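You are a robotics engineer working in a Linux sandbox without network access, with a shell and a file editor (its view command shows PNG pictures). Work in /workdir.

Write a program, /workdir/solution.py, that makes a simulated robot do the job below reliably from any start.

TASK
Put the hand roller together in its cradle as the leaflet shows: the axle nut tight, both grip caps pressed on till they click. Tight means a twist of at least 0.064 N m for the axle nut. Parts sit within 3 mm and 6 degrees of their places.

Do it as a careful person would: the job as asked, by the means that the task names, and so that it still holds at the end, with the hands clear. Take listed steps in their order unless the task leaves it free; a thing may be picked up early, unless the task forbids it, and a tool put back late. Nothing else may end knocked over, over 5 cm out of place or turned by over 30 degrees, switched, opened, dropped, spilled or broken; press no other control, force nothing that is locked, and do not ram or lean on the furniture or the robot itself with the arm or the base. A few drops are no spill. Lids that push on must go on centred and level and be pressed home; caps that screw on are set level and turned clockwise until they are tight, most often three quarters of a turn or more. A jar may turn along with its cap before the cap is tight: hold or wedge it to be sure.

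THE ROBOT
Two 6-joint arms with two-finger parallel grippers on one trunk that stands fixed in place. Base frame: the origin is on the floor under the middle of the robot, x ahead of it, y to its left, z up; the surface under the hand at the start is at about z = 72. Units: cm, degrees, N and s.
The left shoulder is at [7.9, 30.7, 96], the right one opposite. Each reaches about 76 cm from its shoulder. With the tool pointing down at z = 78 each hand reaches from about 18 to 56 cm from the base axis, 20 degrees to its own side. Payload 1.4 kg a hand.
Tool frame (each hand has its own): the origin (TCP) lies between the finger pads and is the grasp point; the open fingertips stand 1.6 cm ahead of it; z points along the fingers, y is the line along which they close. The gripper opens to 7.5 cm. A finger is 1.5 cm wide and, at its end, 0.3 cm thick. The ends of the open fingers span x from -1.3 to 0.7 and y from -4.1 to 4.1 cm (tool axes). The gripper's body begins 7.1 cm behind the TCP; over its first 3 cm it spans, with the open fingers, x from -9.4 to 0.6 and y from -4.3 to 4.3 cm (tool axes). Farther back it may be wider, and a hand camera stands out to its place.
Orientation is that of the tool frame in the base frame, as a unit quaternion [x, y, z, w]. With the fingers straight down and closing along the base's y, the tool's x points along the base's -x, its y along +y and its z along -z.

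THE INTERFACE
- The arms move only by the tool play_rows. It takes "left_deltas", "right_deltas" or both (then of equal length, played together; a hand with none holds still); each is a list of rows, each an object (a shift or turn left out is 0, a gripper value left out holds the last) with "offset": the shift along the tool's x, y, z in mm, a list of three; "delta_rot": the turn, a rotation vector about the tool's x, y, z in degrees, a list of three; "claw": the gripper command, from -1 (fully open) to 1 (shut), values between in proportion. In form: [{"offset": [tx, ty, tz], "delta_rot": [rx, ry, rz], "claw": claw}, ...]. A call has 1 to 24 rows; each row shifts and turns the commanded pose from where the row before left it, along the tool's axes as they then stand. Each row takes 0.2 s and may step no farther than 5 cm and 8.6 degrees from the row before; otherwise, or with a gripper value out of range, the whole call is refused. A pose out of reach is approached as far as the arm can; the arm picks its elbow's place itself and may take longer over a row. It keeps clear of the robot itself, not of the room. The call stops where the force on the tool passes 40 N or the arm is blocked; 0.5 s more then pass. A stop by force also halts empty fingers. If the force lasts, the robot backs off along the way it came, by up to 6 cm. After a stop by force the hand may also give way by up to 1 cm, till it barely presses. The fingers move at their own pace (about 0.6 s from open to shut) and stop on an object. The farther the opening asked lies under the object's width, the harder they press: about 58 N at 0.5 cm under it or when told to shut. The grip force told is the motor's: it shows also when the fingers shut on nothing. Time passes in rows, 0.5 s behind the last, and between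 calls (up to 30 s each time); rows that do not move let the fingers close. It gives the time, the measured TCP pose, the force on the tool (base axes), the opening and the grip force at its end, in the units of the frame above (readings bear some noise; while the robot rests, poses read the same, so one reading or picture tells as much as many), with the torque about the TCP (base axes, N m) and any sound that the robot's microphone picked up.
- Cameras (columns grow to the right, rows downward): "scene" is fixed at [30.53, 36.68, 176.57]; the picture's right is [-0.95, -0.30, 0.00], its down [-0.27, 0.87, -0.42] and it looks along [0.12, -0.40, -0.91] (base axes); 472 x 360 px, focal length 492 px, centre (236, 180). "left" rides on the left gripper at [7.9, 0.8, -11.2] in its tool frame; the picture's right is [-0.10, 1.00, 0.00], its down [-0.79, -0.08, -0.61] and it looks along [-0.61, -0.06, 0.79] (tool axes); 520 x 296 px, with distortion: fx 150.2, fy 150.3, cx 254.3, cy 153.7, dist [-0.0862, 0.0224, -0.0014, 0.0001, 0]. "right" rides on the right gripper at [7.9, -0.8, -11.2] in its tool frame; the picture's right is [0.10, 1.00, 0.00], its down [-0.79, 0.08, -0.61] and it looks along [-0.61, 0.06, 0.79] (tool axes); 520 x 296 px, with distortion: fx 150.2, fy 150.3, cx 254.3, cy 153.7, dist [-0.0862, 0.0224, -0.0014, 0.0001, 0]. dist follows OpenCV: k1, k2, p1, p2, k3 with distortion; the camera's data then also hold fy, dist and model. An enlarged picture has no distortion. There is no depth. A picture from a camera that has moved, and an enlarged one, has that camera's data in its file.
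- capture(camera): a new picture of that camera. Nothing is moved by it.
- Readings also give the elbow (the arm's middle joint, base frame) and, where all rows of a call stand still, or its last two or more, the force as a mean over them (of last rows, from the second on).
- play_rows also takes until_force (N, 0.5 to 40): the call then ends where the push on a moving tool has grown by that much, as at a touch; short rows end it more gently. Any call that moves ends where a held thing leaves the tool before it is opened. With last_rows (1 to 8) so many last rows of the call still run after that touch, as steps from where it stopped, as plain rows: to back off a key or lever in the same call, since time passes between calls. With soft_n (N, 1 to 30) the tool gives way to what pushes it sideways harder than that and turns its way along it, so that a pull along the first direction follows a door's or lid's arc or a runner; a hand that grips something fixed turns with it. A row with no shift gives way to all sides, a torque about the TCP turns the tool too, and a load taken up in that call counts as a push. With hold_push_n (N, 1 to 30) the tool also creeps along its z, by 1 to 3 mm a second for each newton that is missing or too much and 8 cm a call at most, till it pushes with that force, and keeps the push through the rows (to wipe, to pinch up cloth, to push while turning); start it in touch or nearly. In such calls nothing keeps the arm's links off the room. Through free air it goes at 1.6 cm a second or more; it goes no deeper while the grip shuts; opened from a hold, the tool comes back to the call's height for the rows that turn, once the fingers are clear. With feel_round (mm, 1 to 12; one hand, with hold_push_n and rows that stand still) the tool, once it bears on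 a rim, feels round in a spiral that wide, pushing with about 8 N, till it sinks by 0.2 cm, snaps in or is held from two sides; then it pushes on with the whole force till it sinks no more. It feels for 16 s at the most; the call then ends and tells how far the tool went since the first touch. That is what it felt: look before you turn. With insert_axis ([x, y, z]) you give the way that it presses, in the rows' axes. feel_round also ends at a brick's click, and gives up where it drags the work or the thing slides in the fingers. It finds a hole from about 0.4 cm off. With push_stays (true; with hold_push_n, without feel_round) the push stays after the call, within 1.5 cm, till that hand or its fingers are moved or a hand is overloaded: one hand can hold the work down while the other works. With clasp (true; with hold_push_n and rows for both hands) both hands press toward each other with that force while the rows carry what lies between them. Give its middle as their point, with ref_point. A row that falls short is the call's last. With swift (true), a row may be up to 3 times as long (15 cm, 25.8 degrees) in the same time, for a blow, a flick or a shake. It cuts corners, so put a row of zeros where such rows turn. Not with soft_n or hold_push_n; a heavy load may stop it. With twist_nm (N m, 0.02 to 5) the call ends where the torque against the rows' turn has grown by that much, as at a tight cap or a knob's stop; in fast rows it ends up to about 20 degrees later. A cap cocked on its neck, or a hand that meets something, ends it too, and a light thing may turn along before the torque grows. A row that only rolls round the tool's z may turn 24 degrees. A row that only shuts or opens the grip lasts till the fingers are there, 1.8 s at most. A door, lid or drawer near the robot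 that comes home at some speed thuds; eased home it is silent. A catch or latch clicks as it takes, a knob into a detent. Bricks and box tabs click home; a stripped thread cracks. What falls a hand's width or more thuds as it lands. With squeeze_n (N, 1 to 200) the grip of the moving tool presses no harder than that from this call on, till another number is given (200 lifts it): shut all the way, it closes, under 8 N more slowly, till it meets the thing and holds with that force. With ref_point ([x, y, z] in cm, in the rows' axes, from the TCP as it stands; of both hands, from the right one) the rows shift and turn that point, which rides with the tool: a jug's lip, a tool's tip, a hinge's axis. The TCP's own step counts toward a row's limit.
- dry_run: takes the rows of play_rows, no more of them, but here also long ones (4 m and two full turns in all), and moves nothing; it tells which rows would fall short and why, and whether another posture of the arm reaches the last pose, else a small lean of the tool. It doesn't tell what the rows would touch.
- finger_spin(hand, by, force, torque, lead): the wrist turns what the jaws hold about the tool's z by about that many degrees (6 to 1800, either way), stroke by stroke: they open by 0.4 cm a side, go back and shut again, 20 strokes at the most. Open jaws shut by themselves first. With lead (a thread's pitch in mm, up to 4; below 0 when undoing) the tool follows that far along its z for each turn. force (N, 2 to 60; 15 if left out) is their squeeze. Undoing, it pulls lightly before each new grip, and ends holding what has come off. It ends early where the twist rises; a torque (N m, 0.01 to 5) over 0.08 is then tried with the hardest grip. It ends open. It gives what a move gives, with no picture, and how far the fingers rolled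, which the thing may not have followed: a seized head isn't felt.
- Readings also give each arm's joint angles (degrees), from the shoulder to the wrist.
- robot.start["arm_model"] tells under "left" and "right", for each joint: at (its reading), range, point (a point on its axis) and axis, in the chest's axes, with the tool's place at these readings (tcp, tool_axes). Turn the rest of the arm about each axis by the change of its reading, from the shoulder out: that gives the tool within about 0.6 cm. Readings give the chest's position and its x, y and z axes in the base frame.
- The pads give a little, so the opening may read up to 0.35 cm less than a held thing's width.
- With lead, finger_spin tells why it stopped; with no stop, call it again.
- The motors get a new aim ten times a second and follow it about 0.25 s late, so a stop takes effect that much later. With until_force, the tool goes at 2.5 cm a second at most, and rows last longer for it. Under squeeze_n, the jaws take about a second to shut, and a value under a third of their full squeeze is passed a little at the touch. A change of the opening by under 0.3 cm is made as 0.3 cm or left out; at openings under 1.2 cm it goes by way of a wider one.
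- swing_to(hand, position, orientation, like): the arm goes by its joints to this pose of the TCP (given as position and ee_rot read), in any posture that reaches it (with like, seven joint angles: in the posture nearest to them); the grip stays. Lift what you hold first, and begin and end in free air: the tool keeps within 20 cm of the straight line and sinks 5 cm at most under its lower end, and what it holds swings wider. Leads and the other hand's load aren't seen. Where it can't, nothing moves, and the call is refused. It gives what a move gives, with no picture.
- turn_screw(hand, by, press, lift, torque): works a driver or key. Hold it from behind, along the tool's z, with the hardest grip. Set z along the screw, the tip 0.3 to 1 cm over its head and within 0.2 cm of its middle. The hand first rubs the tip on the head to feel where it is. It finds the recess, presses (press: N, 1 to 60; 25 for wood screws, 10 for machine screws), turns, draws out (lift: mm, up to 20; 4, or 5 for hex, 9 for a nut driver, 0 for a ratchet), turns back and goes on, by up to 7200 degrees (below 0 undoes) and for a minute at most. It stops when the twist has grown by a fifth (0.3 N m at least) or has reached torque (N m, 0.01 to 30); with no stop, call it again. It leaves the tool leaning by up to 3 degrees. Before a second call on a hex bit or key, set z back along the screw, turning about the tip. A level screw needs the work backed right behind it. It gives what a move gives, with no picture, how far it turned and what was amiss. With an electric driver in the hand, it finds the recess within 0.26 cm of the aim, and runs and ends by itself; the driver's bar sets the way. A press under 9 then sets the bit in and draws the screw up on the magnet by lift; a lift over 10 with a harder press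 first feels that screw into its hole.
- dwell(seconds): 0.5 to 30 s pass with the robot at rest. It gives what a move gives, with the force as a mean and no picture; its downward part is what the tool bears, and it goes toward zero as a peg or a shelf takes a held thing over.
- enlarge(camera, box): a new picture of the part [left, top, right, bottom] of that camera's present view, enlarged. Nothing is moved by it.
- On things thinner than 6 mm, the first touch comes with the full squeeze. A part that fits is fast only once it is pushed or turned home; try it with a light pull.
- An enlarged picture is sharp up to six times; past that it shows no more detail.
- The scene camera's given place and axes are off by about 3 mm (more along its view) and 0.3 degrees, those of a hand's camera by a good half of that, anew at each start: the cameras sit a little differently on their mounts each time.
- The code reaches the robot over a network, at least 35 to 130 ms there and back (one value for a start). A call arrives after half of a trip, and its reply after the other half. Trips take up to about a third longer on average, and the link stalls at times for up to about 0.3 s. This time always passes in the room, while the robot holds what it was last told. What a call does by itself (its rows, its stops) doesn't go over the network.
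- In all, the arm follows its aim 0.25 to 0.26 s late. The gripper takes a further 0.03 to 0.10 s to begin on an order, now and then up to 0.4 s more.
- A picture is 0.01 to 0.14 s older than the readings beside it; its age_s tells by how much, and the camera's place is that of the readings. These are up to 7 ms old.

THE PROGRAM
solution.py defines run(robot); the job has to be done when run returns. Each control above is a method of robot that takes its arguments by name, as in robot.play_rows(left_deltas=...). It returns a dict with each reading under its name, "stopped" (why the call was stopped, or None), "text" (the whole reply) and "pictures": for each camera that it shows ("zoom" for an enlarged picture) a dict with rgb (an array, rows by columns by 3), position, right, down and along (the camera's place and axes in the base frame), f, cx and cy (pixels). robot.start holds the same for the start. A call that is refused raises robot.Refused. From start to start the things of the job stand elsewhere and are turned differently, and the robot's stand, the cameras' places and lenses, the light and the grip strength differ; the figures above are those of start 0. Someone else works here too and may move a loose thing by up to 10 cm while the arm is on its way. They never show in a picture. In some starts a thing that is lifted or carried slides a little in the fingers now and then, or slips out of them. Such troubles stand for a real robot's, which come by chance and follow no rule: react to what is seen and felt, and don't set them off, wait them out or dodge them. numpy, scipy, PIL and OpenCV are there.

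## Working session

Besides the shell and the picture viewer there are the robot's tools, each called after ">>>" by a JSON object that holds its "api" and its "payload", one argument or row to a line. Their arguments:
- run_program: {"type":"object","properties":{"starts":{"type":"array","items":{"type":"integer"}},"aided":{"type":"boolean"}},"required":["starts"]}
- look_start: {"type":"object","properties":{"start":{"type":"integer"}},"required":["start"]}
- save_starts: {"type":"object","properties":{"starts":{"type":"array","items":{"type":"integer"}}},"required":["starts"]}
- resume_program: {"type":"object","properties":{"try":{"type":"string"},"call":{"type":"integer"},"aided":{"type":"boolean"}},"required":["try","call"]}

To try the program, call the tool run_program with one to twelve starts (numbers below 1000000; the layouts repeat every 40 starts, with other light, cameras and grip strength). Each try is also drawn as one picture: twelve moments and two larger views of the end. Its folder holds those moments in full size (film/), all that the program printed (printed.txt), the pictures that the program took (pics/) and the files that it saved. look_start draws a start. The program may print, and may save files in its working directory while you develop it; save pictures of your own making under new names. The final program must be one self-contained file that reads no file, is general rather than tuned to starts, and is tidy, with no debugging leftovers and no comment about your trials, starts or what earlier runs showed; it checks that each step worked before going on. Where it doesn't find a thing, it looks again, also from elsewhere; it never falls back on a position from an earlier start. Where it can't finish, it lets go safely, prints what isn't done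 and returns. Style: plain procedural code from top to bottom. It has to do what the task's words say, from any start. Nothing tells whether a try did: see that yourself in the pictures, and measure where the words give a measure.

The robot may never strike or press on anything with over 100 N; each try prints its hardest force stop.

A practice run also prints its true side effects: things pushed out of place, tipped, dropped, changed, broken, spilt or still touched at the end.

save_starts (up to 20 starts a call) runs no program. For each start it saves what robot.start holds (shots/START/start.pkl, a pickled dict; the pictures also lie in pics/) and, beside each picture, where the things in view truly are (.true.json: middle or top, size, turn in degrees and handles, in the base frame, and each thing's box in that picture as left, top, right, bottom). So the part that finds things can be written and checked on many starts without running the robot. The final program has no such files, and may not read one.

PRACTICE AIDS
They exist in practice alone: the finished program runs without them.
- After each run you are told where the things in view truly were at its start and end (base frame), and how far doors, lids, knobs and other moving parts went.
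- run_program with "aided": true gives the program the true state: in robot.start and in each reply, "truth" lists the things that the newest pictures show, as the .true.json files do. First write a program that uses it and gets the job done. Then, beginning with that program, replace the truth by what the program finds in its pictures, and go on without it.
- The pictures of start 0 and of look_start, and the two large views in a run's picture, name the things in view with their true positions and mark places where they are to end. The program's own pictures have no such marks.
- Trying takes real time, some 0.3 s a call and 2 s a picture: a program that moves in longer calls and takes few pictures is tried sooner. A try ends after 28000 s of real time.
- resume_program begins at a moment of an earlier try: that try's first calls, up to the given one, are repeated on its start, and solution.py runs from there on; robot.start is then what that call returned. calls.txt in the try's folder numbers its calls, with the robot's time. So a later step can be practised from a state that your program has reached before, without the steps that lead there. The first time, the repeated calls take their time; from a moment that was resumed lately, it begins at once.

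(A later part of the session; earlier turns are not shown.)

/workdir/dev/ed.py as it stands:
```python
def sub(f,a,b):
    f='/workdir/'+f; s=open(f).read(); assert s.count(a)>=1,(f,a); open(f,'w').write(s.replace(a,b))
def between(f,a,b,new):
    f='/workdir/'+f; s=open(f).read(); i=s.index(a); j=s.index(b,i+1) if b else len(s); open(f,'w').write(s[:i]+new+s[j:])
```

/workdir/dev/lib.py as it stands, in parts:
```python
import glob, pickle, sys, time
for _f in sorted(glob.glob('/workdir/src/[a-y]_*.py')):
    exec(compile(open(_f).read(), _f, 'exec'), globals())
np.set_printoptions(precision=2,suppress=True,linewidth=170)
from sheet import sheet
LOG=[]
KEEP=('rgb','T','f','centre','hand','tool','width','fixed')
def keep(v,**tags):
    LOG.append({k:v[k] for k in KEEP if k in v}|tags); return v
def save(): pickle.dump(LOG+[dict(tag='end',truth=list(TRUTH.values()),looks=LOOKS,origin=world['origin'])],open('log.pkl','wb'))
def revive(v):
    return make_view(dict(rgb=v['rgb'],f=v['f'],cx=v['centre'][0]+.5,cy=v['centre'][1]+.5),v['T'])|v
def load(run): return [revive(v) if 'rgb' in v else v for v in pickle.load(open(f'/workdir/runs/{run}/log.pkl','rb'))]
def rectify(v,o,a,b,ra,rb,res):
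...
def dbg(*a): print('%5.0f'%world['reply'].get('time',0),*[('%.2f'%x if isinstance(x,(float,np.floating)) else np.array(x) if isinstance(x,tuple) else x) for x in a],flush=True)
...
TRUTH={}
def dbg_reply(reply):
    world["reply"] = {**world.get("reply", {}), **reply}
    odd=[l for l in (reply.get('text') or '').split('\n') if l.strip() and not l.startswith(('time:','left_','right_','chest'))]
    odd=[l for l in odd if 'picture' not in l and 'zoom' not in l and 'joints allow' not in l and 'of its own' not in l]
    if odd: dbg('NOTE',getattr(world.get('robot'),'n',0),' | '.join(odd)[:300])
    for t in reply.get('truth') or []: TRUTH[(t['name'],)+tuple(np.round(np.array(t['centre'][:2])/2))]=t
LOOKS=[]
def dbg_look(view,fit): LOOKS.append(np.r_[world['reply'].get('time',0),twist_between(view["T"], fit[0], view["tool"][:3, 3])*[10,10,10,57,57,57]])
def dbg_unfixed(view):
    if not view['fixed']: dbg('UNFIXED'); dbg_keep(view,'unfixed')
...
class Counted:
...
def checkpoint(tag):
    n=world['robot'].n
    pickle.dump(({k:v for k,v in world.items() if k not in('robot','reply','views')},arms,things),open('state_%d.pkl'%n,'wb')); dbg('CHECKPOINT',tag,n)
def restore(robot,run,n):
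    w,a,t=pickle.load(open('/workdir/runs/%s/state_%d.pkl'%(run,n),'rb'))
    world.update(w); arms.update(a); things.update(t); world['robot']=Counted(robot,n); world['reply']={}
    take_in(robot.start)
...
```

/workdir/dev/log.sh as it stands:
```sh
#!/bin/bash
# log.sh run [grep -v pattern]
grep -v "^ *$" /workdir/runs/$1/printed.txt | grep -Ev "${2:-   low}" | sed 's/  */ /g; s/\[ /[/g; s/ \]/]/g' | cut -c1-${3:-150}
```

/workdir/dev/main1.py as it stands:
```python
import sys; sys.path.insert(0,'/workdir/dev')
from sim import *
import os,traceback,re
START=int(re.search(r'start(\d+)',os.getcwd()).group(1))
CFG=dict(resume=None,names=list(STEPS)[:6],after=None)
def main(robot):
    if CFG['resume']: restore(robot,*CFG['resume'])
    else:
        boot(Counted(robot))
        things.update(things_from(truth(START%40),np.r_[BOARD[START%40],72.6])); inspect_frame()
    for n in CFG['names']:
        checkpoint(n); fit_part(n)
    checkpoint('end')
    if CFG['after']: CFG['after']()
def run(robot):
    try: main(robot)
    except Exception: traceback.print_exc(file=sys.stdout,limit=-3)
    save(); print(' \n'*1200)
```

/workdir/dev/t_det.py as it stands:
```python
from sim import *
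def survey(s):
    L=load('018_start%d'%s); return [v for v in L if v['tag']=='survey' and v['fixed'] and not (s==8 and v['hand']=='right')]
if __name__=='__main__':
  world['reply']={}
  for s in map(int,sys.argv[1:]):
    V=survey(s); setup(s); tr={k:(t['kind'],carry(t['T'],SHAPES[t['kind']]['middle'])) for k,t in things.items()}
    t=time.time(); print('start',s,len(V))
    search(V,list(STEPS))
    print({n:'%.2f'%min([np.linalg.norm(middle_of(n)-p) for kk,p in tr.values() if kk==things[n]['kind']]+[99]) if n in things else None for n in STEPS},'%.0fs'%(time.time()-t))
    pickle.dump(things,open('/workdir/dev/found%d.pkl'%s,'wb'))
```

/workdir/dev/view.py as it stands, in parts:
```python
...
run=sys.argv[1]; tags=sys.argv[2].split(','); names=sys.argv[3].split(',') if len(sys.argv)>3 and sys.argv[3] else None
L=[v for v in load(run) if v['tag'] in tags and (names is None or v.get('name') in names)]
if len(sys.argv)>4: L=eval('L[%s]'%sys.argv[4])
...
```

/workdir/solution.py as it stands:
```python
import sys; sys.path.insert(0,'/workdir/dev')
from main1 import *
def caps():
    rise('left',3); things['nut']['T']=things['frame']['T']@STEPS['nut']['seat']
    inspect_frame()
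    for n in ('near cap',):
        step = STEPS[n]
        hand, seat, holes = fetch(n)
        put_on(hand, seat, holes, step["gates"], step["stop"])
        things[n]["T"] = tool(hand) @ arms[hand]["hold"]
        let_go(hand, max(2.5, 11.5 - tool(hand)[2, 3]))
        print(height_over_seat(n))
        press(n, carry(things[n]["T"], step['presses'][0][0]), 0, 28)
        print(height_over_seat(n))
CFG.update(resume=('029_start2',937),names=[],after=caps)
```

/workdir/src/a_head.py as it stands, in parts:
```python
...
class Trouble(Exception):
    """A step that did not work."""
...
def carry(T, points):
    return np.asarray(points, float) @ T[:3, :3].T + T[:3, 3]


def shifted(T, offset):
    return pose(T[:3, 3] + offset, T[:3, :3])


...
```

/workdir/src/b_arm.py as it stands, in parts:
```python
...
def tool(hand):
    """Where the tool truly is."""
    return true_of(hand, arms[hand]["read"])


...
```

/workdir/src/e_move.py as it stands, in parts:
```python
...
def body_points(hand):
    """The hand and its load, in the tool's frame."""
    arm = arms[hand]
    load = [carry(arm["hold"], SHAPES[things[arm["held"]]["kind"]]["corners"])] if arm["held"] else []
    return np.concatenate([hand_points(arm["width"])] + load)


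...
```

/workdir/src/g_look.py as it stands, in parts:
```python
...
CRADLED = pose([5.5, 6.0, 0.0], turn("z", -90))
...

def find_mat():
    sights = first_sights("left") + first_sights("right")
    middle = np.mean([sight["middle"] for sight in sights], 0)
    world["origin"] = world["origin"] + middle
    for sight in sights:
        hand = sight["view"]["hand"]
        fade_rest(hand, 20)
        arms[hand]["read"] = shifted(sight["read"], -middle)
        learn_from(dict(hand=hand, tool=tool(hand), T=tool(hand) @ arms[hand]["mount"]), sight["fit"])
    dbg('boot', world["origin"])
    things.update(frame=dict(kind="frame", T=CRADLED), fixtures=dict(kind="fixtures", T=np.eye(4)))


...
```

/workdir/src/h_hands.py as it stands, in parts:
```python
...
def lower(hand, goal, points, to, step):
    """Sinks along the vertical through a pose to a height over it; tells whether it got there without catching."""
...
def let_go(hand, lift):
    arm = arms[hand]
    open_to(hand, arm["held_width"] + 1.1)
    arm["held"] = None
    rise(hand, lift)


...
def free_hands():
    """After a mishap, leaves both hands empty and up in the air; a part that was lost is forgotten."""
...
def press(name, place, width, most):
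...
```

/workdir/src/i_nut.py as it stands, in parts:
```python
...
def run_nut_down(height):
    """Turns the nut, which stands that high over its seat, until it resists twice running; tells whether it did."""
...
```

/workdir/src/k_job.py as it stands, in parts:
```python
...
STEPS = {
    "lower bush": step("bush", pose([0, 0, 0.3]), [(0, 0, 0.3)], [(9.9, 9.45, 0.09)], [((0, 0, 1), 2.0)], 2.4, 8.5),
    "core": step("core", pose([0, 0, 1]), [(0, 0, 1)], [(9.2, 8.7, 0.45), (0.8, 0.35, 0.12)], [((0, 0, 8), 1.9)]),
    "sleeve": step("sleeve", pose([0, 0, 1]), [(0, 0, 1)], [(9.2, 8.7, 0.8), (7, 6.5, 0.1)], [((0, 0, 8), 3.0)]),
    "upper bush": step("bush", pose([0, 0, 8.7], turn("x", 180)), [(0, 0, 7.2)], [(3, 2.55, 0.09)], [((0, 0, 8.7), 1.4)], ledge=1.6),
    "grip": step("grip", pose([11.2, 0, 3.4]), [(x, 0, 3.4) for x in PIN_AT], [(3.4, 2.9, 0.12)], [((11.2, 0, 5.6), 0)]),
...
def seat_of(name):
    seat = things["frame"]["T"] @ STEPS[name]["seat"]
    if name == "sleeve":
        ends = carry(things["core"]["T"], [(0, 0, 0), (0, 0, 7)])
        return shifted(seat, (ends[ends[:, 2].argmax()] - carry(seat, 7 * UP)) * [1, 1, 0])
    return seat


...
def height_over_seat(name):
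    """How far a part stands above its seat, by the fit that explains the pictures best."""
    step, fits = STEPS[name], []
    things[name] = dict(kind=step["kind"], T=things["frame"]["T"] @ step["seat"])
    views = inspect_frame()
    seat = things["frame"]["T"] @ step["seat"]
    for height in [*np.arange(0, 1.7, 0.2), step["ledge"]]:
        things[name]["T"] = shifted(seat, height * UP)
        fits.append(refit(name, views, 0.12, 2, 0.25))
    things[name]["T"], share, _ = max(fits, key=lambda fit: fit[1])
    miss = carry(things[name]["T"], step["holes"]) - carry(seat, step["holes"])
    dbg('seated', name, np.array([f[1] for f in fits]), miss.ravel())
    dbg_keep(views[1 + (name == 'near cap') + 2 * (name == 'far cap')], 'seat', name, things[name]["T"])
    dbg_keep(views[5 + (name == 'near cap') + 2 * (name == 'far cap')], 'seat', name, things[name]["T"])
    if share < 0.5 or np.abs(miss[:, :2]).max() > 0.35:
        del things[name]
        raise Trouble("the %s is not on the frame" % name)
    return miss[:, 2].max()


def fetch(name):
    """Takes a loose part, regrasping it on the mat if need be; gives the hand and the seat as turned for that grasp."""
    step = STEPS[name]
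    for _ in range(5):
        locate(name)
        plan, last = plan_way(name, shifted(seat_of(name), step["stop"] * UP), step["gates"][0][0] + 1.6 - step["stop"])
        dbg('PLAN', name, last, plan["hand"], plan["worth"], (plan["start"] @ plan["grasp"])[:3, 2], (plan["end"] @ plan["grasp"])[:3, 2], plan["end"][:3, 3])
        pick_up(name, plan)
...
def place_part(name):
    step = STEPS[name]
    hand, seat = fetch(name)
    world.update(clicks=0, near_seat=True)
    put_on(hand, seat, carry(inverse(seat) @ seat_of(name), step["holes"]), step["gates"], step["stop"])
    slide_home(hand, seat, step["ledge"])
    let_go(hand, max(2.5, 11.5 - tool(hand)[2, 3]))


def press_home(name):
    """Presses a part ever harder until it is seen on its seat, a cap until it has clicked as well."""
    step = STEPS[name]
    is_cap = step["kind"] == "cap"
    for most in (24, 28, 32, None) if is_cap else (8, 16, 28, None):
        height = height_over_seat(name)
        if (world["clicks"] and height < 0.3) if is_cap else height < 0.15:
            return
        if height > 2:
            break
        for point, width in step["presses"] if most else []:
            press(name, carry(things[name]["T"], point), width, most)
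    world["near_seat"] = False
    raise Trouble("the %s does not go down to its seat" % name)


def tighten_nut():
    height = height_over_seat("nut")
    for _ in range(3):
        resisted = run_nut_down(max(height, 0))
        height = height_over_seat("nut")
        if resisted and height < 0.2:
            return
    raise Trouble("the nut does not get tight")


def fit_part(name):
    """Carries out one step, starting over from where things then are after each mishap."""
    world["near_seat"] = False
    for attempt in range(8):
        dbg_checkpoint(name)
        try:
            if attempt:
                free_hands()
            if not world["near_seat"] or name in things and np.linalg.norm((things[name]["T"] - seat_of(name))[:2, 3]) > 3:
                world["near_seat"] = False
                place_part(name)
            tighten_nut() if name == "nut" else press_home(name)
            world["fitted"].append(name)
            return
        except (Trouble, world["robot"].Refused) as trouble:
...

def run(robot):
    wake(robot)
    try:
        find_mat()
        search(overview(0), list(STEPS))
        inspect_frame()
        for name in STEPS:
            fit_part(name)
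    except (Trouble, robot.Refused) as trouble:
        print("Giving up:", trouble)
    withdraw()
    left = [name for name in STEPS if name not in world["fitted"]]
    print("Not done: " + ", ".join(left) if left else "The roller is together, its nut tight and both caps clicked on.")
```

```bash
cd /workdir; grep -h "heard" runs/03*/printed.txt | cut -c1-200 | head -5; cat > /tmp/e2.py <<'EOF'
import sys; sys.path.insert(0,'/workdir/dev')
from ed import *
sub('src/k_job.py','''        del things[name]
        raise Trouble("the %s is not on the frame" % name)
    return miss[:, 2].max()
''','''        del things[name]
        return None
    return miss[:, 2].max()


def lies_on_frame(name):
    """Whether a part that was not seen elsewhere is on the frame, ready to be pressed or turned home."""
    if name in things and np.linalg.norm((things[name]["T"] - seat_of(name))[:2, 3]) > 3:
        return False
    height = height_over_seat(name)
    return height is not None and height < STEPS[name]["ledge"] - 0.3
''')
sub('src/k_job.py','"""How far a part stands above its seat, by the fit that explains the pictures best."""','"""How far a part stands above its seat, by the fit that explains the pictures best; None if it is not there."""')
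sub('src/k_job.py','world.update(clicks=0, near_seat=True)','world["clicks"] = 0')
between('src/k_job.py','def press_home','def run(robot)','''def press_home(name):
    """Presses a part ever harder until it is seen on its seat, a cap until it has clicked as well."""
    step = STEPS[name]
    is_cap = step["kind"] == "cap"
    for most in (24, 28, 32, None) if is_cap else (8, 16, 28, None):
        height = height_over_seat(name)
        if height is None or height > step["ledge"] - 0.3:
            break
        if (world["clicks"] and height < 0.35) if is_cap else height < 0.15:
            return
        for point, width in step["presses"] if most else []:
            press(name, carry(things[name]["T"], point), width, most)
    raise Trouble("the %s is not down on its seat" % name)


def tighten_nut():
    """Turns the nut until it has resisted with a tight nut's twist and is seen on its seat."""
    resisted = False
    for tries_left in (3, 2, 1, 0):
        height = height_over_seat("nut")
        if height is not None and resisted and height < 0.2:
            return
        if height is None or not tries_left:
            raise Trouble("the nut is not tight")
        resisted = run_nut_down(max(height, 0))


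def fit_part(name):
    """Carries out one step, going on from where things then are after each mishap."""
    for attempt in range(7):
        dbg_checkpoint(name)
        try:
            if attempt:
                free_hands()
            if attempt % 3 == 0 and name in things or not attempt or not lies_on_frame(name):
                place_part(name)
            if name == "nut":
                tighten_nut()
            else:
                press_home(name)
            world["fitted"].append(name)
            return
        except (Trouble, world["robot"].Refused) as trouble:
            print("Trying again:", trouble)
    raise Trouble("the %s could not be fitted" % name)


def drop_off():
    """Lets go of what is still held, as low as it can be brought."""
    for hand in HANDS:
        if arms[hand]["held"]:
            lowest = carry(tool(hand), body_points(hand))[:, 2].min()
            lower(hand, shifted(tool(hand), -lowest * UP), np.zeros((1, 3)), 0, 0.6)
            let_go(hand, 6)


def withdraw():
    for action, *hand in ((free_hands,), (drop_off,), (park, "left"), (park, "right")):
        try:
            action(*hand)
        except (Trouble, world["robot"].Refused) as trouble:
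            print("While taking the hands away:", trouble)


''')
sub('src/g_look.py','''def find_mat():
''','''def find_mat():
    things.update(frame=dict(kind="frame", T=CRADLED), fixtures=dict(kind="fixtures", T=np.eye(4)))
''')
sub('src/g_look.py','''    dbg('boot', world["origin"])
    things.update(frame=dict(kind="frame", T=CRADLED), fixtures=dict(kind="fixtures", T=np.eye(4)))
''','''    dbg('boot', world["origin"])
''')
# dev library: log to disk, checkpoints
sub('dev/lib.py','''    LOG.append({k:v[k] for k in KEEP if k in v}|tags); return v
def save(): pickle.dump(LOG+[dict(tag='end',truth=list(TRUTH.values()),looks=LOOKS,origin=world['origin'])],open('log.pkl','wb'))''','''    if '/runs/' in os.getcwd():
        e={k:v[k] for k in KEEP if k in v}|tags; e['jpg']=cv2.imencode('.jpg',e.pop('rgb'),[1,97,cv2.IMWRITE_JPEG_SAMPLING_FACTOR,cv2.IMWRITE_JPEG_SAMPLING_FACTOR_444])[1]
        with open('log.pkl','ab') as f: pickle.dump(e,f)
    return v
def save():
    with open('log.pkl','ab') as f: pickle.dump(dict(tag='end',looks=LOOKS,origin=world['origin']),f)''')
sub('dev/lib.py','''def load(run): return [revive(v) if 'rgb' in v else v for v in pickle.load(open(f'/workdir/runs/{run}/log.pkl','rb'))]''','''def load(run,tags=None,names=None):
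    f=open(f'/workdir/runs/{run}/log.pkl','rb'); L=[]
    while f.peek(1):
        e=pickle.load(f); L+=e if isinstance(e,list) else [e]
    L=[v for v in L if (not tags or v['tag'] in tags) and (not names or v.get('name') in names)]
    for v in L:
        if 'jpg' in v: v['rgb']=cv2.imdecode(v.pop('jpg'),1)
    return [revive(v) if 'rgb' in v else v for v in L]
def dbg_checkpoint(name): checkpoint(name)''')
sub('dev/lib.py','import glob, pickle, sys, time','import glob, os, pickle, sys, time')
sub('dev/lib.py','''for t in reply.get('truth') or []: TRUTH[(t['name'],)+tuple(np.round(np.array(t['centre'][:2])/2))]=t''','''for t in reply.get('truth') or []:
        k=(t['name'],tuple(t['centre']),t['yaw']//5,t.get('tilt',0)//3)
        if k not in TRUTH and t['name'] not in('project board',) and 'leaflet' not in t['name']:
            TRUTH[k]=1; dbg('      T',t['name'],np.array(t['centre'])-world['origin'],t['yaw'],t.get('tilt',0))''')
sub('dev/lib.py','np.set_printoptions','cv2.setNumThreads(1)\nnp.set_printoptions')
sub('dev/view.py',"L=[v for v in load(run) if v['tag'] in tags and (names is None or v.get('name') in names)]","L=load(run,tags,names)")
open('/workdir/dev/main2.py','w').write('''import os; os.environ['OMP_NUM_THREADS']=os.environ['OPENBLAS_NUM_THREADS']='1'
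import sys; sys.path.insert(0,'/workdir/dev')
import lib
from lib import *
import traceback,resource
CFG=dict(resume=None,after=None)
whole=lib.run
def run(robot):
    t=time.time()
    try:
        if CFG['resume']:
            restore(robot,*CFG['resume'])
            if CFG['after']: CFG['after']()
            else:
                for n in STEPS:
                    if n not in world['fitted']: fit_part(n)
                withdraw()
        else: whole(Counted(robot))
    except Exception: traceback.print_exc(file=sys.stdout,limit=-4)
    print('REAL %.0f CPU %.0f MEM %d'%(time.time()-t,time.process_time(),resource.getrusage(0).ru_maxrss//1000))
    save(); print(' \\n'*1200)
''')
open('/workdir/solution.py','w').write("import sys; sys.path.insert(0,'/workdir/dev')\nfrom main2 import *\n")
EOF
python3 /tmp/e2.py; cd dev; time python3 t_det.py 2 9 14 2>&1 | cut -c1-200; time python3 sim.py 3 9 17 | cut -c1-200
```

```text
 1288 NOTE 1033 heard: snap
start 2 12
    0 search sleeve 0.97 [-11.43  12.19   0.  ] tilt 0.1 yaw 3.5
    0 search core 0.85 [-9.93 -1.99  0.  ] tilt 0.3 yaw 4.8
    0 search grip 0.97 [-1.82  5.88 -0.01] tilt 0.1 yaw 143.4
    0 search arm 0.89 [-4.4  29.75  0.07] tilt 1.1 yaw 35.1
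    0 search lower bush 0.91 [ 3.48 23.99  1.51] tilt 178.5 yaw -0.9
    0 search upper bush 0.69 [-13.91  20.28  -0.01] tilt 0.4 yaw 6.0
    0 search nut 0.95 [-16.19 -15.43  -0.01] tilt 3.0 yaw 3.5
    0 search near cap 0.97 [ -1.62 -22.23   0.01] tilt 0.7 yaw -6.8
    0 search far cap 0.92 [  0.07 -14.64   0.03] tilt 0.9 yaw 0.5
{'lower bush': '0.05', 'core': '0.03', 'sleeve': '0.02', 'upper bush': '0.06', 'grip': '0.03', 'arm': '0.05', 'nut': '0.03', 'near cap': '0.03', 'far cap': '0.05'} 17s
start 9 6
    0 search sleeve 0.99 [-12.73   0.9    0.02] tilt 0.2 yaw 0.9
    0 search core 0.92 [-13.63  10.64  -0.  ] tilt 0.5 yaw 2.3
    0 search grip -1.00 [0. 0. 0.] tilt 0.0 yaw 0.0
    0 search arm 0.84 [-1.76  5.87 -0.37] tilt 4.7 yaw -110.1
    0 search lower bush 0.76 [-14.42  15.78  -0.01] tilt 0.6 yaw 0.3
    0 search upper bush 0.95 [ 3.48 23.99  1.5 ] tilt 179.5 yaw -1.5
    0 search nut -0.06 [-15.45  16.18   0.24] tilt 62.2 yaw 80.7
    0 search near cap 0.28 [-15.66  15.46   0.69] tilt 62.4 yaw 99.5
    0 search far cap 0.28 [-15.66  15.46   0.69] tilt 62.4 yaw 99.5
{'lower bush': '0.05', 'core': '0.03', 'sleeve': '0.03', 'upper bush': '0.05', 'grip': None, 'arm': '0.08', 'nut': None, 'near cap': None, 'far cap': None} 11s
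start 14 10
    0 search sleeve 0.99 [-8.12 13.29 -0.01] tilt 0.0 yaw 4.0
    0 search core 0.90 [-14.91  -2.65   0.  ] tilt 0.3 yaw 0.4
    0 search grip 0.95 [-13.84 -14.42  -0.  ] tilt 0.1 yaw 172.8
    0 search arm 0.93 [-9.01  7.    0.8 ] tilt 0.0 yaw -90.0
    0 search lower bush 0.90 [ 3.48 23.99  1.5 ] tilt 178.6 yaw 2.8
    0 search upper bush 0.75 [ 3.08 11.78 -0.01] tilt 0.5 yaw 15.2
    0 search nut 0.77 [ 0.65 -9.64  0.41] tilt 3.8 yaw -0.3
    0 search near cap 0.89 [-18.65 -24.93  -0.4 ] tilt 3.3 yaw -0.1
    0 search far cap 0.76 [ 1.36 -3.52  0.03] tilt 17.7 yaw -14.7
{'lower bush': '0.05', 'core': '0.04', 'sleeve': '0.03', 'upper bush': '0.05', 'grip': '0.04', 'arm': '0.01', 'nut': '0.46', 'near cap': '0.20', 'far cap': '0.13'} 14s
start 3 (57.5, 3)
  grip [ 52.6 -32.4] 4.3s right -11.7 [ 0.35 -0.65 -0.67] [ 0.22  0.71 -0.67] g [ 0.71 -0.22 -0.67] y [ 0.    0.95 -0.31] 
  arm [42.34  0.52] 2.9s left -16.9 [ 0. -0. -1.] [ 0.  0. -1.] g [-0.  0. -1.] y [-0. -1.  0.] RELAY [-10.01  22.44   0.  ] tilt 0.0 yaw -105.0
  arm [47.49 25.44] 1.1s right -13.9 [ 0.54  0.52 -0.66] [ 0.38  0.64 -0.66] g [-0.64  0.38 -0.66] y [-0.32 -0.92 -0.22] 
start 9 (57.5, -2)
  grip [ 58.7 -35.7] 4.4s right -11.0 [ 0.4  -0.52 -0.75] [ 0.25  0.61 -0.75] g [ 0.61 -0.25 -0.75] y [ 0.    0.95 -0.31] 
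  arm [55.83  4.04] 1.0s right -11.2 [ 0.51  0.52 -0.68] [ 0.3   0.67 -0.68] g [-0.67  0.3  -0.68] y [-0.26 -0.95 -0.17] 
  nut [ 50.2 -37. ] 2.2s right -4.3 [ 0.69 -0.16 -0.71] [ 0.61  0.35 -0.71] g [-0.71  0.    0.71] y [0. 1. 0.] 
start 17 (47.5, 13)
  far cap NONE 10.3s
real	0m43.268s
user	0m40.893s
sys	0m0.539s

real	0m37.382s
user	0m33.883s
sys	0m0.129s
```

```bash
cd /workdir; cat > /tmp/e3.py <<'EOF'
import sys; sys.path.insert(0,'/workdir/dev')
from ed import *
sub('src/k_job.py','''            if attempt % 3 == 0 and name in things or not attempt or not lies_on_frame(name):
''','''            afresh = attempt == 0 or attempt % 3 == 0 and name in things and name != "nut"
            if afresh or not lies_on_frame(name):
''')
EOF
python3 /tmp/e3.py; python3 -m pyflakes --version 2>/dev/null; python3 -c "
import solution"
```

```text
(no output)
```

>>> {"api": "run_program", "payload": {
  "starts": [10,1,0,3,14,7],
  "aided": true
}}

```text
start 10: the program ran to its end; ended at 4243 s after 4856 calls; force stops 0; side effects: none; picture: runs/034_start10/film.png
truly, at the start (base frame, cm): nylon bush middle [26.9, -12.7, 73.3], turned 176.0 degrees; roller core middle [26.1, 16.7, 76.1], turned -127.0 degrees; rubber sleeve middle [35.5, -7.3, 76.1], turned -88.0 degrees; nylon bush middle [46.0, 22.0, 73.3], turned 90.0 degrees; wooden grip middle [42.0, -7.1, 73.7], turned 73.0 degrees; side arm middle [36.8, 8.8, 74.3], turned 100.0 degrees; axle nut middle [35.3, -35.1, 73.1], turned -65.0 degrees; grip cap middle [29.7, -8.8, 73.2], turned 140.0 degrees; grip cap middle [30.0, -26.2, 73.2], turned 178.0 degrees; project board middle [42.5, -2.0, 74.3], turned -90.0 degrees; roller frame middle [48.0, -3.7, 77.7], turned -90.0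 degrees
truly, at the end (base frame, cm): nylon bush middle [48.1, 4.0, 73.6], turned 4.0 degrees; roller core middle [48.1, 4.0, 77.1], turned -5.0 degrees; rubber sleeve middle [48.1, 4.0, 77.1], turned -44.0 degrees; nylon bush middle [48.1, 4.0, 80.5], turned -174.0 degrees; wooden grip middle [48.1, -7.2, 77.1], turned 90.0 degrees; side arm middle [48.0, -3.6, 79.9], turned -90.0 degrees; axle nut middle [48.1, 4.1, 82.2], turned -2.0 degrees; grip cap middle [48.0, -3.7, 79.2], turned 3.0 degrees; grip cap middle [48.0, -10.5, 79.2], turned -112.0 degrees
4  0.17]
The roller is together, its nut tight and both caps clicked on.
REAL 6113 CPU 124 MEM 353

start 1: the program ran to its end; ended at 1471 s after 1207 calls; force stops 0; side effects: none; picture: runs/034_start1/film.png
truly, at the start (base frame, cm): nylon bush middle [51.7, 24.2, 73.3], turned 124.0 degrees; roller core middle [32.5, 14.5, 76.1], turned -86.0 degrees; rubber sleeve middle [44.0, 13.7, 76.1], turned -171.0 degrees; nylon bush middle [51.0, 32.0, 73.3], turned 90.0 degrees; wooden grip middle [42.4, -18.8, 73.7], turned 99.0 degrees; side arm middle [31.3, -3.3, 74.3], turned -76.0 degrees; axle nut middle [45.3, -28.3, 73.1], turned 90.0 degrees; grip cap middle [43.5, 1.1, 73.2], turned 73.0 degrees; grip cap middle [45.2, 7.2, 73.2], turned 141.0 degrees; project board middle [47.5, 8.0, 74.3], turned -90.0 degrees; roller frame middle [53.0, 6.3, 77.7], turned -90.0 degrees
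truly, at the end (base frame, cm): roller core middle [53.1, 14.1, 77.1], turned -75.0 degrees; rubber sleeve middle [53.1, 14.0, 77.1], turned -171.0 degrees; nylon bush middle [53.1, 14.1, 80.5], turned 124.0 degrees; wooden grip middle [53.1, 2.9, 77.1], turned 90.0 degrees; side arm middle [53.0, 6.4, 79.9], turned -90.0 degrees; axle nut middle [53.0, 14.1, 82.2], turned 124.0 degrees; grip cap middle [53.0, -0.5, 79.2], turned 92.0 degrees; grip cap middle [53.0, 6.3, 79.2], turned 128.0 degrees
01  0.11]
The roller is together, its nut tight and both caps clicked on.
REAL 2435 CPU 85 MEM 353

start 0: the program ran to its end; ended at 1890 s after 1390 calls; force stops 0; side effects: none; picture: runs/034_start0/film.png
truly, at the start (base frame, cm): nylon bush middle [53.5, 6.0, 73.3], turned 41.0 degrees; roller core middle [40.7, 21.5, 76.1], turned 45.0 degrees; rubber sleeve middle [47.7, -2.5, 76.1], turned 124.0 degrees; nylon bush middle [56.0, 27.0, 73.3], turned 90.0 degrees; wooden grip middle [50.3, -21.5, 73.7], turned -63.0 degrees; side arm middle [38.5, 9.7, 74.3], turned -117.0 degrees; axle nut middle [40.7, -32.5, 73.1], turned 5.0 degrees; grip cap middle [40.9, -14.3, 73.2], turned 121.0 degrees; grip cap middle [48.6, -29.5, 73.2], turned -132.0 degrees; project board middle [52.5, 3.0, 74.3], turned -90.0 degrees; roller frame middle [58.0, 1.3, 77.7], turned -90.0 degrees
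truly, at the end (base frame, cm): nylon bush middle [58.1, 8.9, 73.6], turned -1.0 degrees; roller core middle [58.1, 8.9, 77.1], turned 35.0 degrees; rubber sleeve middle [58.1, 9.0, 77.1], turned 146.0 degrees; nylon bush middle [58.1, 8.9, 80.5], turned 81.0 degrees; wooden grip middle [58.0, -2.2, 77.1], turned 91.0 degrees; side arm middle [58.0, 1.2, 79.9], turned -90.0 degrees; axle nut middle [58.0, 8.9, 82.2], turned 53.0 degrees; grip cap middle [58.1, -5.7, 79.2], turned 119.0 degrees; grip cap middle [58.0, 1.1, 79.2], turned -97.0 degrees
so far: 1
The roller is together, its nut tight and both caps clicked on.
REAL 3342 CPU 81 MEM 353

start 3: the program ran to its end; ended at 1418 s after 1485 calls; force stops 0; side effects: none; picture: runs/034_start3/film.png
truly, at the start (base frame, cm): nylon bush middle [51.4, 35.0, 73.3], turned 179.0 degrees; roller core middle [54.2, 22.2, 76.1], turned -168.0 degrees; rubber sleeve middle [54.8, -1.3, 76.1], turned -109.0 degrees; nylon bush middle [61.0, 27.0, 73.3], turned 90.0 degrees; wooden grip middle [52.6, -32.4, 73.7], turned 135.0 degrees; side arm middle [41.8, 8.2, 74.3], turned 94.0 degrees; axle nut middle [46.5, -10.2, 73.1], turned 50.0 degrees
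truly, at the end (base frame, cm): nylon bush middle [63.1, 8.9, 73.6], turned 133.0 degrees; rubber sleeve middle [63.0, 8.9, 77.1], turned -96.0 degrees; nylon bush middle [63.1, 9.0, 80.5], turned 70.0 degrees; wooden grip middle [54.2, -27.3, 73.7], turned -165.0 degrees; side arm middle [41.9, 8.2, 74.3], turned 94.0 degrees; axle nut middle [46.5, -10.2, 73.1], turned 50.0 degrees; grip cap middle [50.3, -0.1, 73.2], turned 21.0 degrees; grip cap middle [44.3, -17.4, 73.2], turned 103.0 degrees
3.25 -30.15   1.1 ] -165.00 0
Not done: grip, arm, nut, near cap, far cap
REAL 1937 CPU 90 MEM 355

start 14: the program ran to its end; ended at 1380 s after 1168 calls; force stops 0; side effects: none; picture: runs/034_start14/film.png
truly, at the start (base frame, cm): nylon bush middle [45.6, 9.8, 73.3], turned 149.0 degrees; roller core middle [27.6, -4.6, 76.1], turned -9.0 degrees; rubber sleeve middle [34.4, 11.3, 76.1], turned -171.0 degrees; nylon bush middle [46.0, 22.0, 73.3], turned 90.0 degrees; wooden grip middle [28.7, -16.4, 73.7], turned -7.0 degrees; side arm middle [33.5, -2.7, 75.1], turned -90.0 degrees; axle nut middle [43.3, -11.8, 73.1], turned -144.0 degrees; grip cap middle [23.9, -26.9, 72.6], turned -116.0 degrees; grip cap middle [43.8, -5.5, 73.2], turned -64.0 degrees; roller frame middle [48.0, -3.7, 77.7], turned -90.0 degrees; project board middle [42.5, -2.0, 74.3], turned -90.0 degrees
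truly, at the end (base frame, cm): nylon bush middle [48.1, 4.1, 73.6], turned -38.0 degrees; roller core middle [48.0, 4.1, 77.1], turned 78.0 degrees; rubber sleeve middle [48.0, 4.1, 77.1], turned 85.0 degrees; nylon bush middle [48.0, 4.1, 80.5], turned -32.0 degrees; wooden grip middle [48.0, -7.1, 77.1], turned -90.0 degrees; side arm middle [48.0, -3.7, 79.9], turned -90.0 degrees; axle nut middle [48.1, 4.0, 82.2], turned -117.0 degrees; grip cap middle [63.7, 1.7, 72.6], turned 138.0 degrees; grip cap middle [43.8, -5.5, 73.2], turned -64.0 degrees
      T grip cap [21.01  3.89  0.  ] 138.00 0
Not done: near cap, far cap
REAL 2303 CPU 76 MEM 355

start 7: the program ran to its end; ended at 1269 s after 1043 calls; force stops 0; side effects: none; picture: runs/034_start7/film.png
truly, at the start (base frame, cm): nylon bush middle [44.4, 35.2, 73.3], turned 41.0 degrees; roller core middle [39.2, 37.4, 76.1], turned -134.0 degrees; rubber sleeve middle [48.5, 10.7, 76.1], turned 138.0 degrees; nylon bush middle [56.0, 37.0, 73.3], turned 90.0 degrees; wooden grip middle [37.6, -0.8, 73.7], turned -148.0 degrees; side arm middle [43.8, 20.4, 74.3], turned 8.0 degrees; axle nut middle [51.4, -8.7, 73.1], turned 6.0 degrees; grip cap middle [54.9, 13.6, 73.2], turned 95.0 degrees; grip cap middle [39.3, -7.8, 73.2], turned -131.0 degrees; project board middle [52.5, 13.0, 74.3], turned -90.0 degrees; roller frame middle [58.0, 11.3, 77.7], turned -90.0 degrees
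truly, at the end (base frame, cm): nylon bush middle [58.0, 18.9, 73.6], turned 38.0 degrees; roller core middle [57.9, 18.9, 77.1], turned -150.0 degrees; rubber sleeve middle [58.0, 18.9, 77.1], turned 154.0 degrees; nylon bush middle [57.9, 18.9, 80.5], turned 73.0 degrees; wooden grip middle [58.0, 7.8, 77.1], turned 90.0 degrees; side arm middle [58.0, 11.2, 79.9], turned -90.0 degrees; axle nut middle [58.0, 18.9, 82.2], turned 40.0 degrees; grip cap middle [58.0, 11.1, 79.2], turned 74.0 degrees; grip cap middle [58.1, 4.3, 79.2], turned -102.0 degrees; project board middle [52.5, 13.0, 74.3], turned -90.0 degrees
01  0.01]
The roller is together, its nut tight and both caps clicked on.
REAL 2345 CPU 80 MEM 370
```

```bash
cd /workdir; for s in 10 1 0 3 14 7; do echo "=== $s"; dev/log.sh 034_start$s '   low|      T|   push|   nut|hold |lined up|search|sight|hover|at grasp|shut|in fingers|closely|frame 0|hangs' 140 | grep -v CHECKPOINT| cut -c1-130 | awk 'NR<=400' > /tmp/l$s; wc -l /tmp/l$s; done; cat /tmp/l10 | head -90
```

```text
=== 10
400 /tmp/l10
=== 1
40 /tmp/l1
=== 0
137 /tmp/l0
=== 3
65 /tmp/l3
=== 14
51 /tmp/l14
=== 7
36 /tmp/l7
 18 boot [42.5 -1.82 72.6]
 96 PLAN lower bush True left -0.50 [0. 0. -1.] [0. -0. -1.] [5.5 5.96 2.69]
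 175 seated lower bush [0.85 0.86 0.5 0.45 0.45 0.41 0.37 0.27 0.2 0.09] [-0.05 -0.01 0.01]
 184 PLAN core True left -0.30 [-0.21 0.15 -0.97] [-0.04 -0.26 -0.97] [5.51 5.97 1.08]
 241 seated core [0.93 0.93 0.46 0.37 0.38 0.37 0.34 0.21 0.3 0.] [0.01 -0.1 0.01]
 249 PLAN sleeve True left -0.30 [-0.21 -0.15 -0.97] [-0.04 -0.26 -0.97] [5.56 5.85 1.08]
 302 caught at [0.04 -0.1 7.08] [0. 0.]
 347 seated sleeve [0.83 0.83 0.44 0.38 0.36 0.32 0.28 0.29 0.26 0.] [0.02 -0.15 -0.03]
 356 PLAN upper bush True left -0.73 [0. -0. -1.] [0. -0. -1.] [5.49 5.99 8.79]
 419 seated upper bush [0.5 0.43 0.96 0.96 0.96 0.94 0.39 0.4 0.32 0.32] [0.04 -0.03 0.6]
 419 PRESS upper bush left [0. 0. -1.] 8
 458 seated upper bush [0.53 0.95 0.95 0.95 0.95 0.39 0.39 0.31 0.16 0.16] [0.04 -0.03 0.44]
 458 PRESS upper bush left [0. 0. -1.] 16
 502 seated upper bush [0.96 0.96 0.96 0.38 0.38 0.27 0.15 0.17 0.16 0.16] [0.03 -0.02 -0.02]
 508 PLAN grip True right -0.63 [0.04 0.12 -0.99] [0. 0.13 -0.99] [5.52 -5.23 3.52]
 586 seated grip [0.94 0.94 0.94 0.59 0.36 0.38 0.39 0.12 0.19 0.] [0.04 -0.06 -0. 0.02 -0.06 0.01]
 594 PLAN arm True left -4.16 [0. 0. -1.] [0.01 -0. -1.] [5.5 5.96 5.7]
 649 NOTE 623 left hand out of reach, approached as far as the arm can: row 1 (row 1: joint 6 at its end (1 is at the shoulder); s
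 650 NOTE 625 left hand out of reach, approached as far as the arm can: row 1 (row 1: joint 6 at its end (1 is at the shoulder); s
 652 NOTE 627 left hand out of reach, approached as far as the arm can: row 1 (row 1: joint 6 at its end (1 is at the shoulder); s
 654 NOTE 629 left hand out of reach, approached as far as the arm can: row 1 (row 1: joint 6 at its end (1 is at the shoulder); s
 655 NOTE 631 left hand out of reach, approached as far as the arm can: row 1 (row 1: joint 6 at its end (1 is at the shoulder); s
 657 NOTE 633 left hand out of reach, approached as far as the arm can: row 1 (row 1: joint 6 at its end (1 is at the shoulder); s
 660 NOTE 638 left hand out of reach, approached as far as the arm can: row 1 (row 1: joint 6 at its end (1 is at the shoulder); s
 662 NOTE 640 left hand out of reach, approached as far as the arm can: row 1 (row 1: joint 6 at its end (1 is at the shoulder); s
 665 NOTE 644 left hand out of reach, approached as far as the arm can: row 1 (row 1: joint 6 at its end (1 is at the shoulder); s
 669 NOTE 649 left hand out of reach, approached as far as the arm can: row 1 (row 1: joint 6 at its end (1 is at the shoulder); s
 671 NOTE 653 left hand out of reach, approached as far as the arm can: row 1 (row 1: joint 6 at its end (1 is at the shoulder); s
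 674 NOTE 657 left hand out of reach, approached as far as the arm can: row 1 (row 1: joint 6 at its end (1 is at the shoulder); s
 676 caught at [0.31 0.09 1.4 0.23 0.06 1.47 0.13 0.06 1.53] [0. 0.]
 678 NOTE 662 left hand out of reach, approached as far as the arm can: row 1 (row 1: joint 6 at its end (1 is at the shoulder); s
 681 NOTE 666 left hand out of reach, approached as far as the arm can: row 1 (row 1: joint 6 at its end (1 is at the shoulder); s
 682 NOTE 668 left hand out of reach, approached as far as the arm can: row 1 (row 1: joint 6 at its end (1 is at the shoulder); s
 690 NOTE 678 left hand out of reach, approached as far as the arm can: row 1 (row 1: joint 6 at its end (1 is at the shoulder); s
 691 NOTE 680 left hand out of reach, approached as far as the arm can: row 1 (row 1: joint 6 at its end (1 is at the shoulder); s
 693 NOTE 682 left hand out of reach, approached as far as the arm can: row 1 (row 1: joint 6 at its end (1 is at the shoulder); s
 709 NOTE 703 left hand out of reach, approached as far as the arm can: row 1 (row 1: joint 6 at its end (1 is at the shoulder); s
 710 NOTE 705 left hand out of reach, approached as far as the arm can: row 1 (row 1: joint 6 at its end (1 is at the shoulder); s
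 714 NOTE 710 left hand out of reach, approached as far as the arm can: row 1 (row 1: joint 6 at its end (1 is at the shoulder); s
 715 caught at [0.33 0.08 1.47 0.2 0.08 1.49 0.08 0.08 1.5] [0. 0.]
 717 NOTE 715 left hand out of reach, approached as far as the arm can: row 1 (row 1: joint 6 at its end (1 is at the shoulder); s
 719 NOTE 717 left hand out of reach, approached as far as the arm can: row 1 (row 1: joint 6 at its end (1 is at the shoulder); s
 721 NOTE 720 left hand out of reach, approached as far as the arm can: row 1 (row 1: joint 6 at its end (1 is at the shoulder); s
 723 NOTE 722 left hand out of reach, approached as far as the arm can: row 1 (row 1: joint 6 at its end (1 is at the shoulder); s
 724 NOTE 724 left hand out of reach, approached as far as the arm can: row 1 (row 1: joint 6 at its end (1 is at the shoulder); s
 726 NOTE 726 left hand out of reach, approached as far as the arm can: row 1 (row 1: joint 6 at its end (1 is at the shoulder); s
 728 NOTE 728 left hand out of reach, approached as far as the arm can: row 1 (row 1: joint 6 at its end (1 is at the shoulder); s
 730 NOTE 732 left hand out of reach, approached as far as the arm can: row 1 (row 1: joint 6 at its end (1 is at the shoulder); s
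 732 NOTE 734 left hand out of reach, approached as far as the arm can: row 1 (row 1: joint 6 at its end (1 is at the shoulder); s
 733 NOTE 736 left hand out of reach, approached as far as the arm can: row 1 (row 1: joint 6 at its end (1 is at the shoulder); s
 735 NOTE 738 left hand out of reach, approached as far as the arm can: row 1 (row 1: joint 6 at its end (1 is at the shoulder); s
 736 NOTE 740 left hand out of reach, approached as far as the arm can: row 1 (row 1: joint 6 at its end (1 is at the shoulder); s
 738 NOTE 742 left hand out of reach, approached as far as the arm can: row 1 (row 1: joint 6 at its end (1 is at the shoulder); s
 740 NOTE 745 left hand out of reach, approached as far as the arm can: row 1 (row 1: joint 6 at its end (1 is at the shoulder); s
 741 NOTE 747 left hand out of reach, approached as far as the arm can: row 1 (row 1: joint 6 at its end (1 is at the shoulder); s
 742 NOTE 748 left hand out of reach, approached as far as the arm can: row 1 (row 1: joint 6 at its end (1 is at the shoulder); s
 743 NOTE 749 left hand out of reach, approached as far as the arm can: row 1 (row 1: joint 6 at its end (1 is at the shoulder); s
 746 NOTE 753 left hand out of reach, approached as far as the arm can: row 1 (row 1: joint 6 at its end (1 is at the shoulder); s
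 747 NOTE 755 left hand out of reach, approached as far as the arm can: row 1 (row 1: joint 6 at its end (1 is at the shoulder); s
 751 NOTE 761 left hand out of reach, approached as far as the arm can: row 1 (row 1: joint 6 at its end (1 is at the shoulder); s
 753 NOTE 763 left hand out of reach, approached as far as the arm can: row 1 (row 1: joint 6 at its end (1 is at the shoulder); s
 755 NOTE 765 left hand out of reach, approached as far as the arm can: row 1 (row 1: joint 6 at its end (1 is at the shoulder); s
 756 NOTE 767 left hand out of reach, approached as far as the arm can: row 1 (row 1: joint 6 at its end (1 is at the shoulder); s
 756 caught at [0.36 0.3 1.47 0.28 0.28 1.53 0.2 0.28 1.58] [0. 0.]
 761 NOTE 774 left hand out of reach, approached as far as the arm can: row 1 (row 1: joint 6 at its end (1 is at the shoulder); s
 766 NOTE 779 left hand out of reach, approached as far as the arm can: row 1 (row 1: joint 6 at its end (1 is at the shoulder); s
 770 NOTE 785 left hand out of reach, approached as far as the arm can: row 1 (row 1: joint 6 at its end (1 is at the shoulder); s
 774 NOTE 790 left hand out of reach, approached as far as the arm can: row 1 (row 1: joint 6 at its end (1 is at the shoulder); s
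 781 NOTE 800 left hand out of reach, approached as far as the arm can: row 1 (row 1: joint 6 at its end (1 is at the shoulder); s
 785 NOTE 805 left hand out of reach, approached as far as the arm can: row 1 (row 1: joint 6 at its end (1 is at the shoulder); s
 795 NOTE 818 left hand out of reach, approached as far as the arm can: row 1 (row 1: joint 6 at its end (1 is at the shoulder); s
 796 caught at [0.32 -0. 1.37 0.19 -0.02 1.41 0.07 -0.02 1.45] [0. 0.]
 799 NOTE 824 left hand out of reach, approached as far as the arm can: row 1 (row 1: joint 6 at its end (1 is at the shoulder); s
 802 NOTE 828 left hand out of reach, approached as far as the arm can: row 1 (row 1: joint 6 at its end (1 is at the shoulder); s
 805 NOTE 832 left hand out of reach, approached as far as the arm can: row 1 (row 1: joint 6 at its end (1 is at the shoulder); s
 807 NOTE 834 left hand out of reach, approached as far as the arm can: row 1 (row 1: joint 6 at its end (1 is at the shoulder); s
 808 NOTE 836 left hand out of reach, approached as far as the arm can: row 1 (row 1: joint 6 at its end (1 is at the shoulder); s
 810 NOTE 839 left hand out of reach, approached as far as the arm can: row 1 (row 1: joint 6 at its end (1 is at the shoulder); s
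 812 NOTE 841 left hand out of reach, approached as far as the arm can: row 1 (row 1: joint 6 at its end (1 is at the shoulder); s
 813 NOTE 843 left hand out of reach, approached as far as the arm can: row 1 (row 1: joint 6 at its end (1 is at the shoulder); s
 815 NOTE 845 left hand out of reach, approached as far as the arm can: row 1 (row 1: joint 6 at its end (1 is at the shoulder); s
 818 NOTE 849 left hand out of reach, approached as far as the arm can: row 1 (row 1: joint 6 at its end (1 is at the shoulder); s
 820 NOTE 851 left hand out of reach, approached as far as the arm can: row 1 (row 1: joint 6 at its end (1 is at the shoulder); s
 821 NOTE 854 left hand out of reach, approached as far as the arm can: row 1 (row 1: joint 6 at its end (1 is at the shoulder); s
 823 NOTE 856 left hand out of reach, approached as far as the arm can: row 1 (row 1: joint 6 at its end (1 is at the shoulder); s
 824 NOTE 858 left hand out of reach, approached as far as the arm can: row 1 (row 1: joint 6 at its end (1 is at the shoulder); s
 826 NOTE 860 left hand out of reach, approached as far as the arm can: row 1 (row 1: joint 6 at its end (1 is at the shoulder); s
 828 NOTE 862 left hand out of reach, approached as far as the arm can: row 1 (row 1: joint 6 at its end (1 is at the shoulder); s
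 829 NOTE 864 left hand out of reach, approached as far as the arm can: row 1 (row 1: joint 6 at its end (1 is at the shoulder); s
 833 NOTE 870 left hand out of reach, approached as far as the arm can: row 1 (row 1: joint 6 at its end (1 is at the shoulder); s
```

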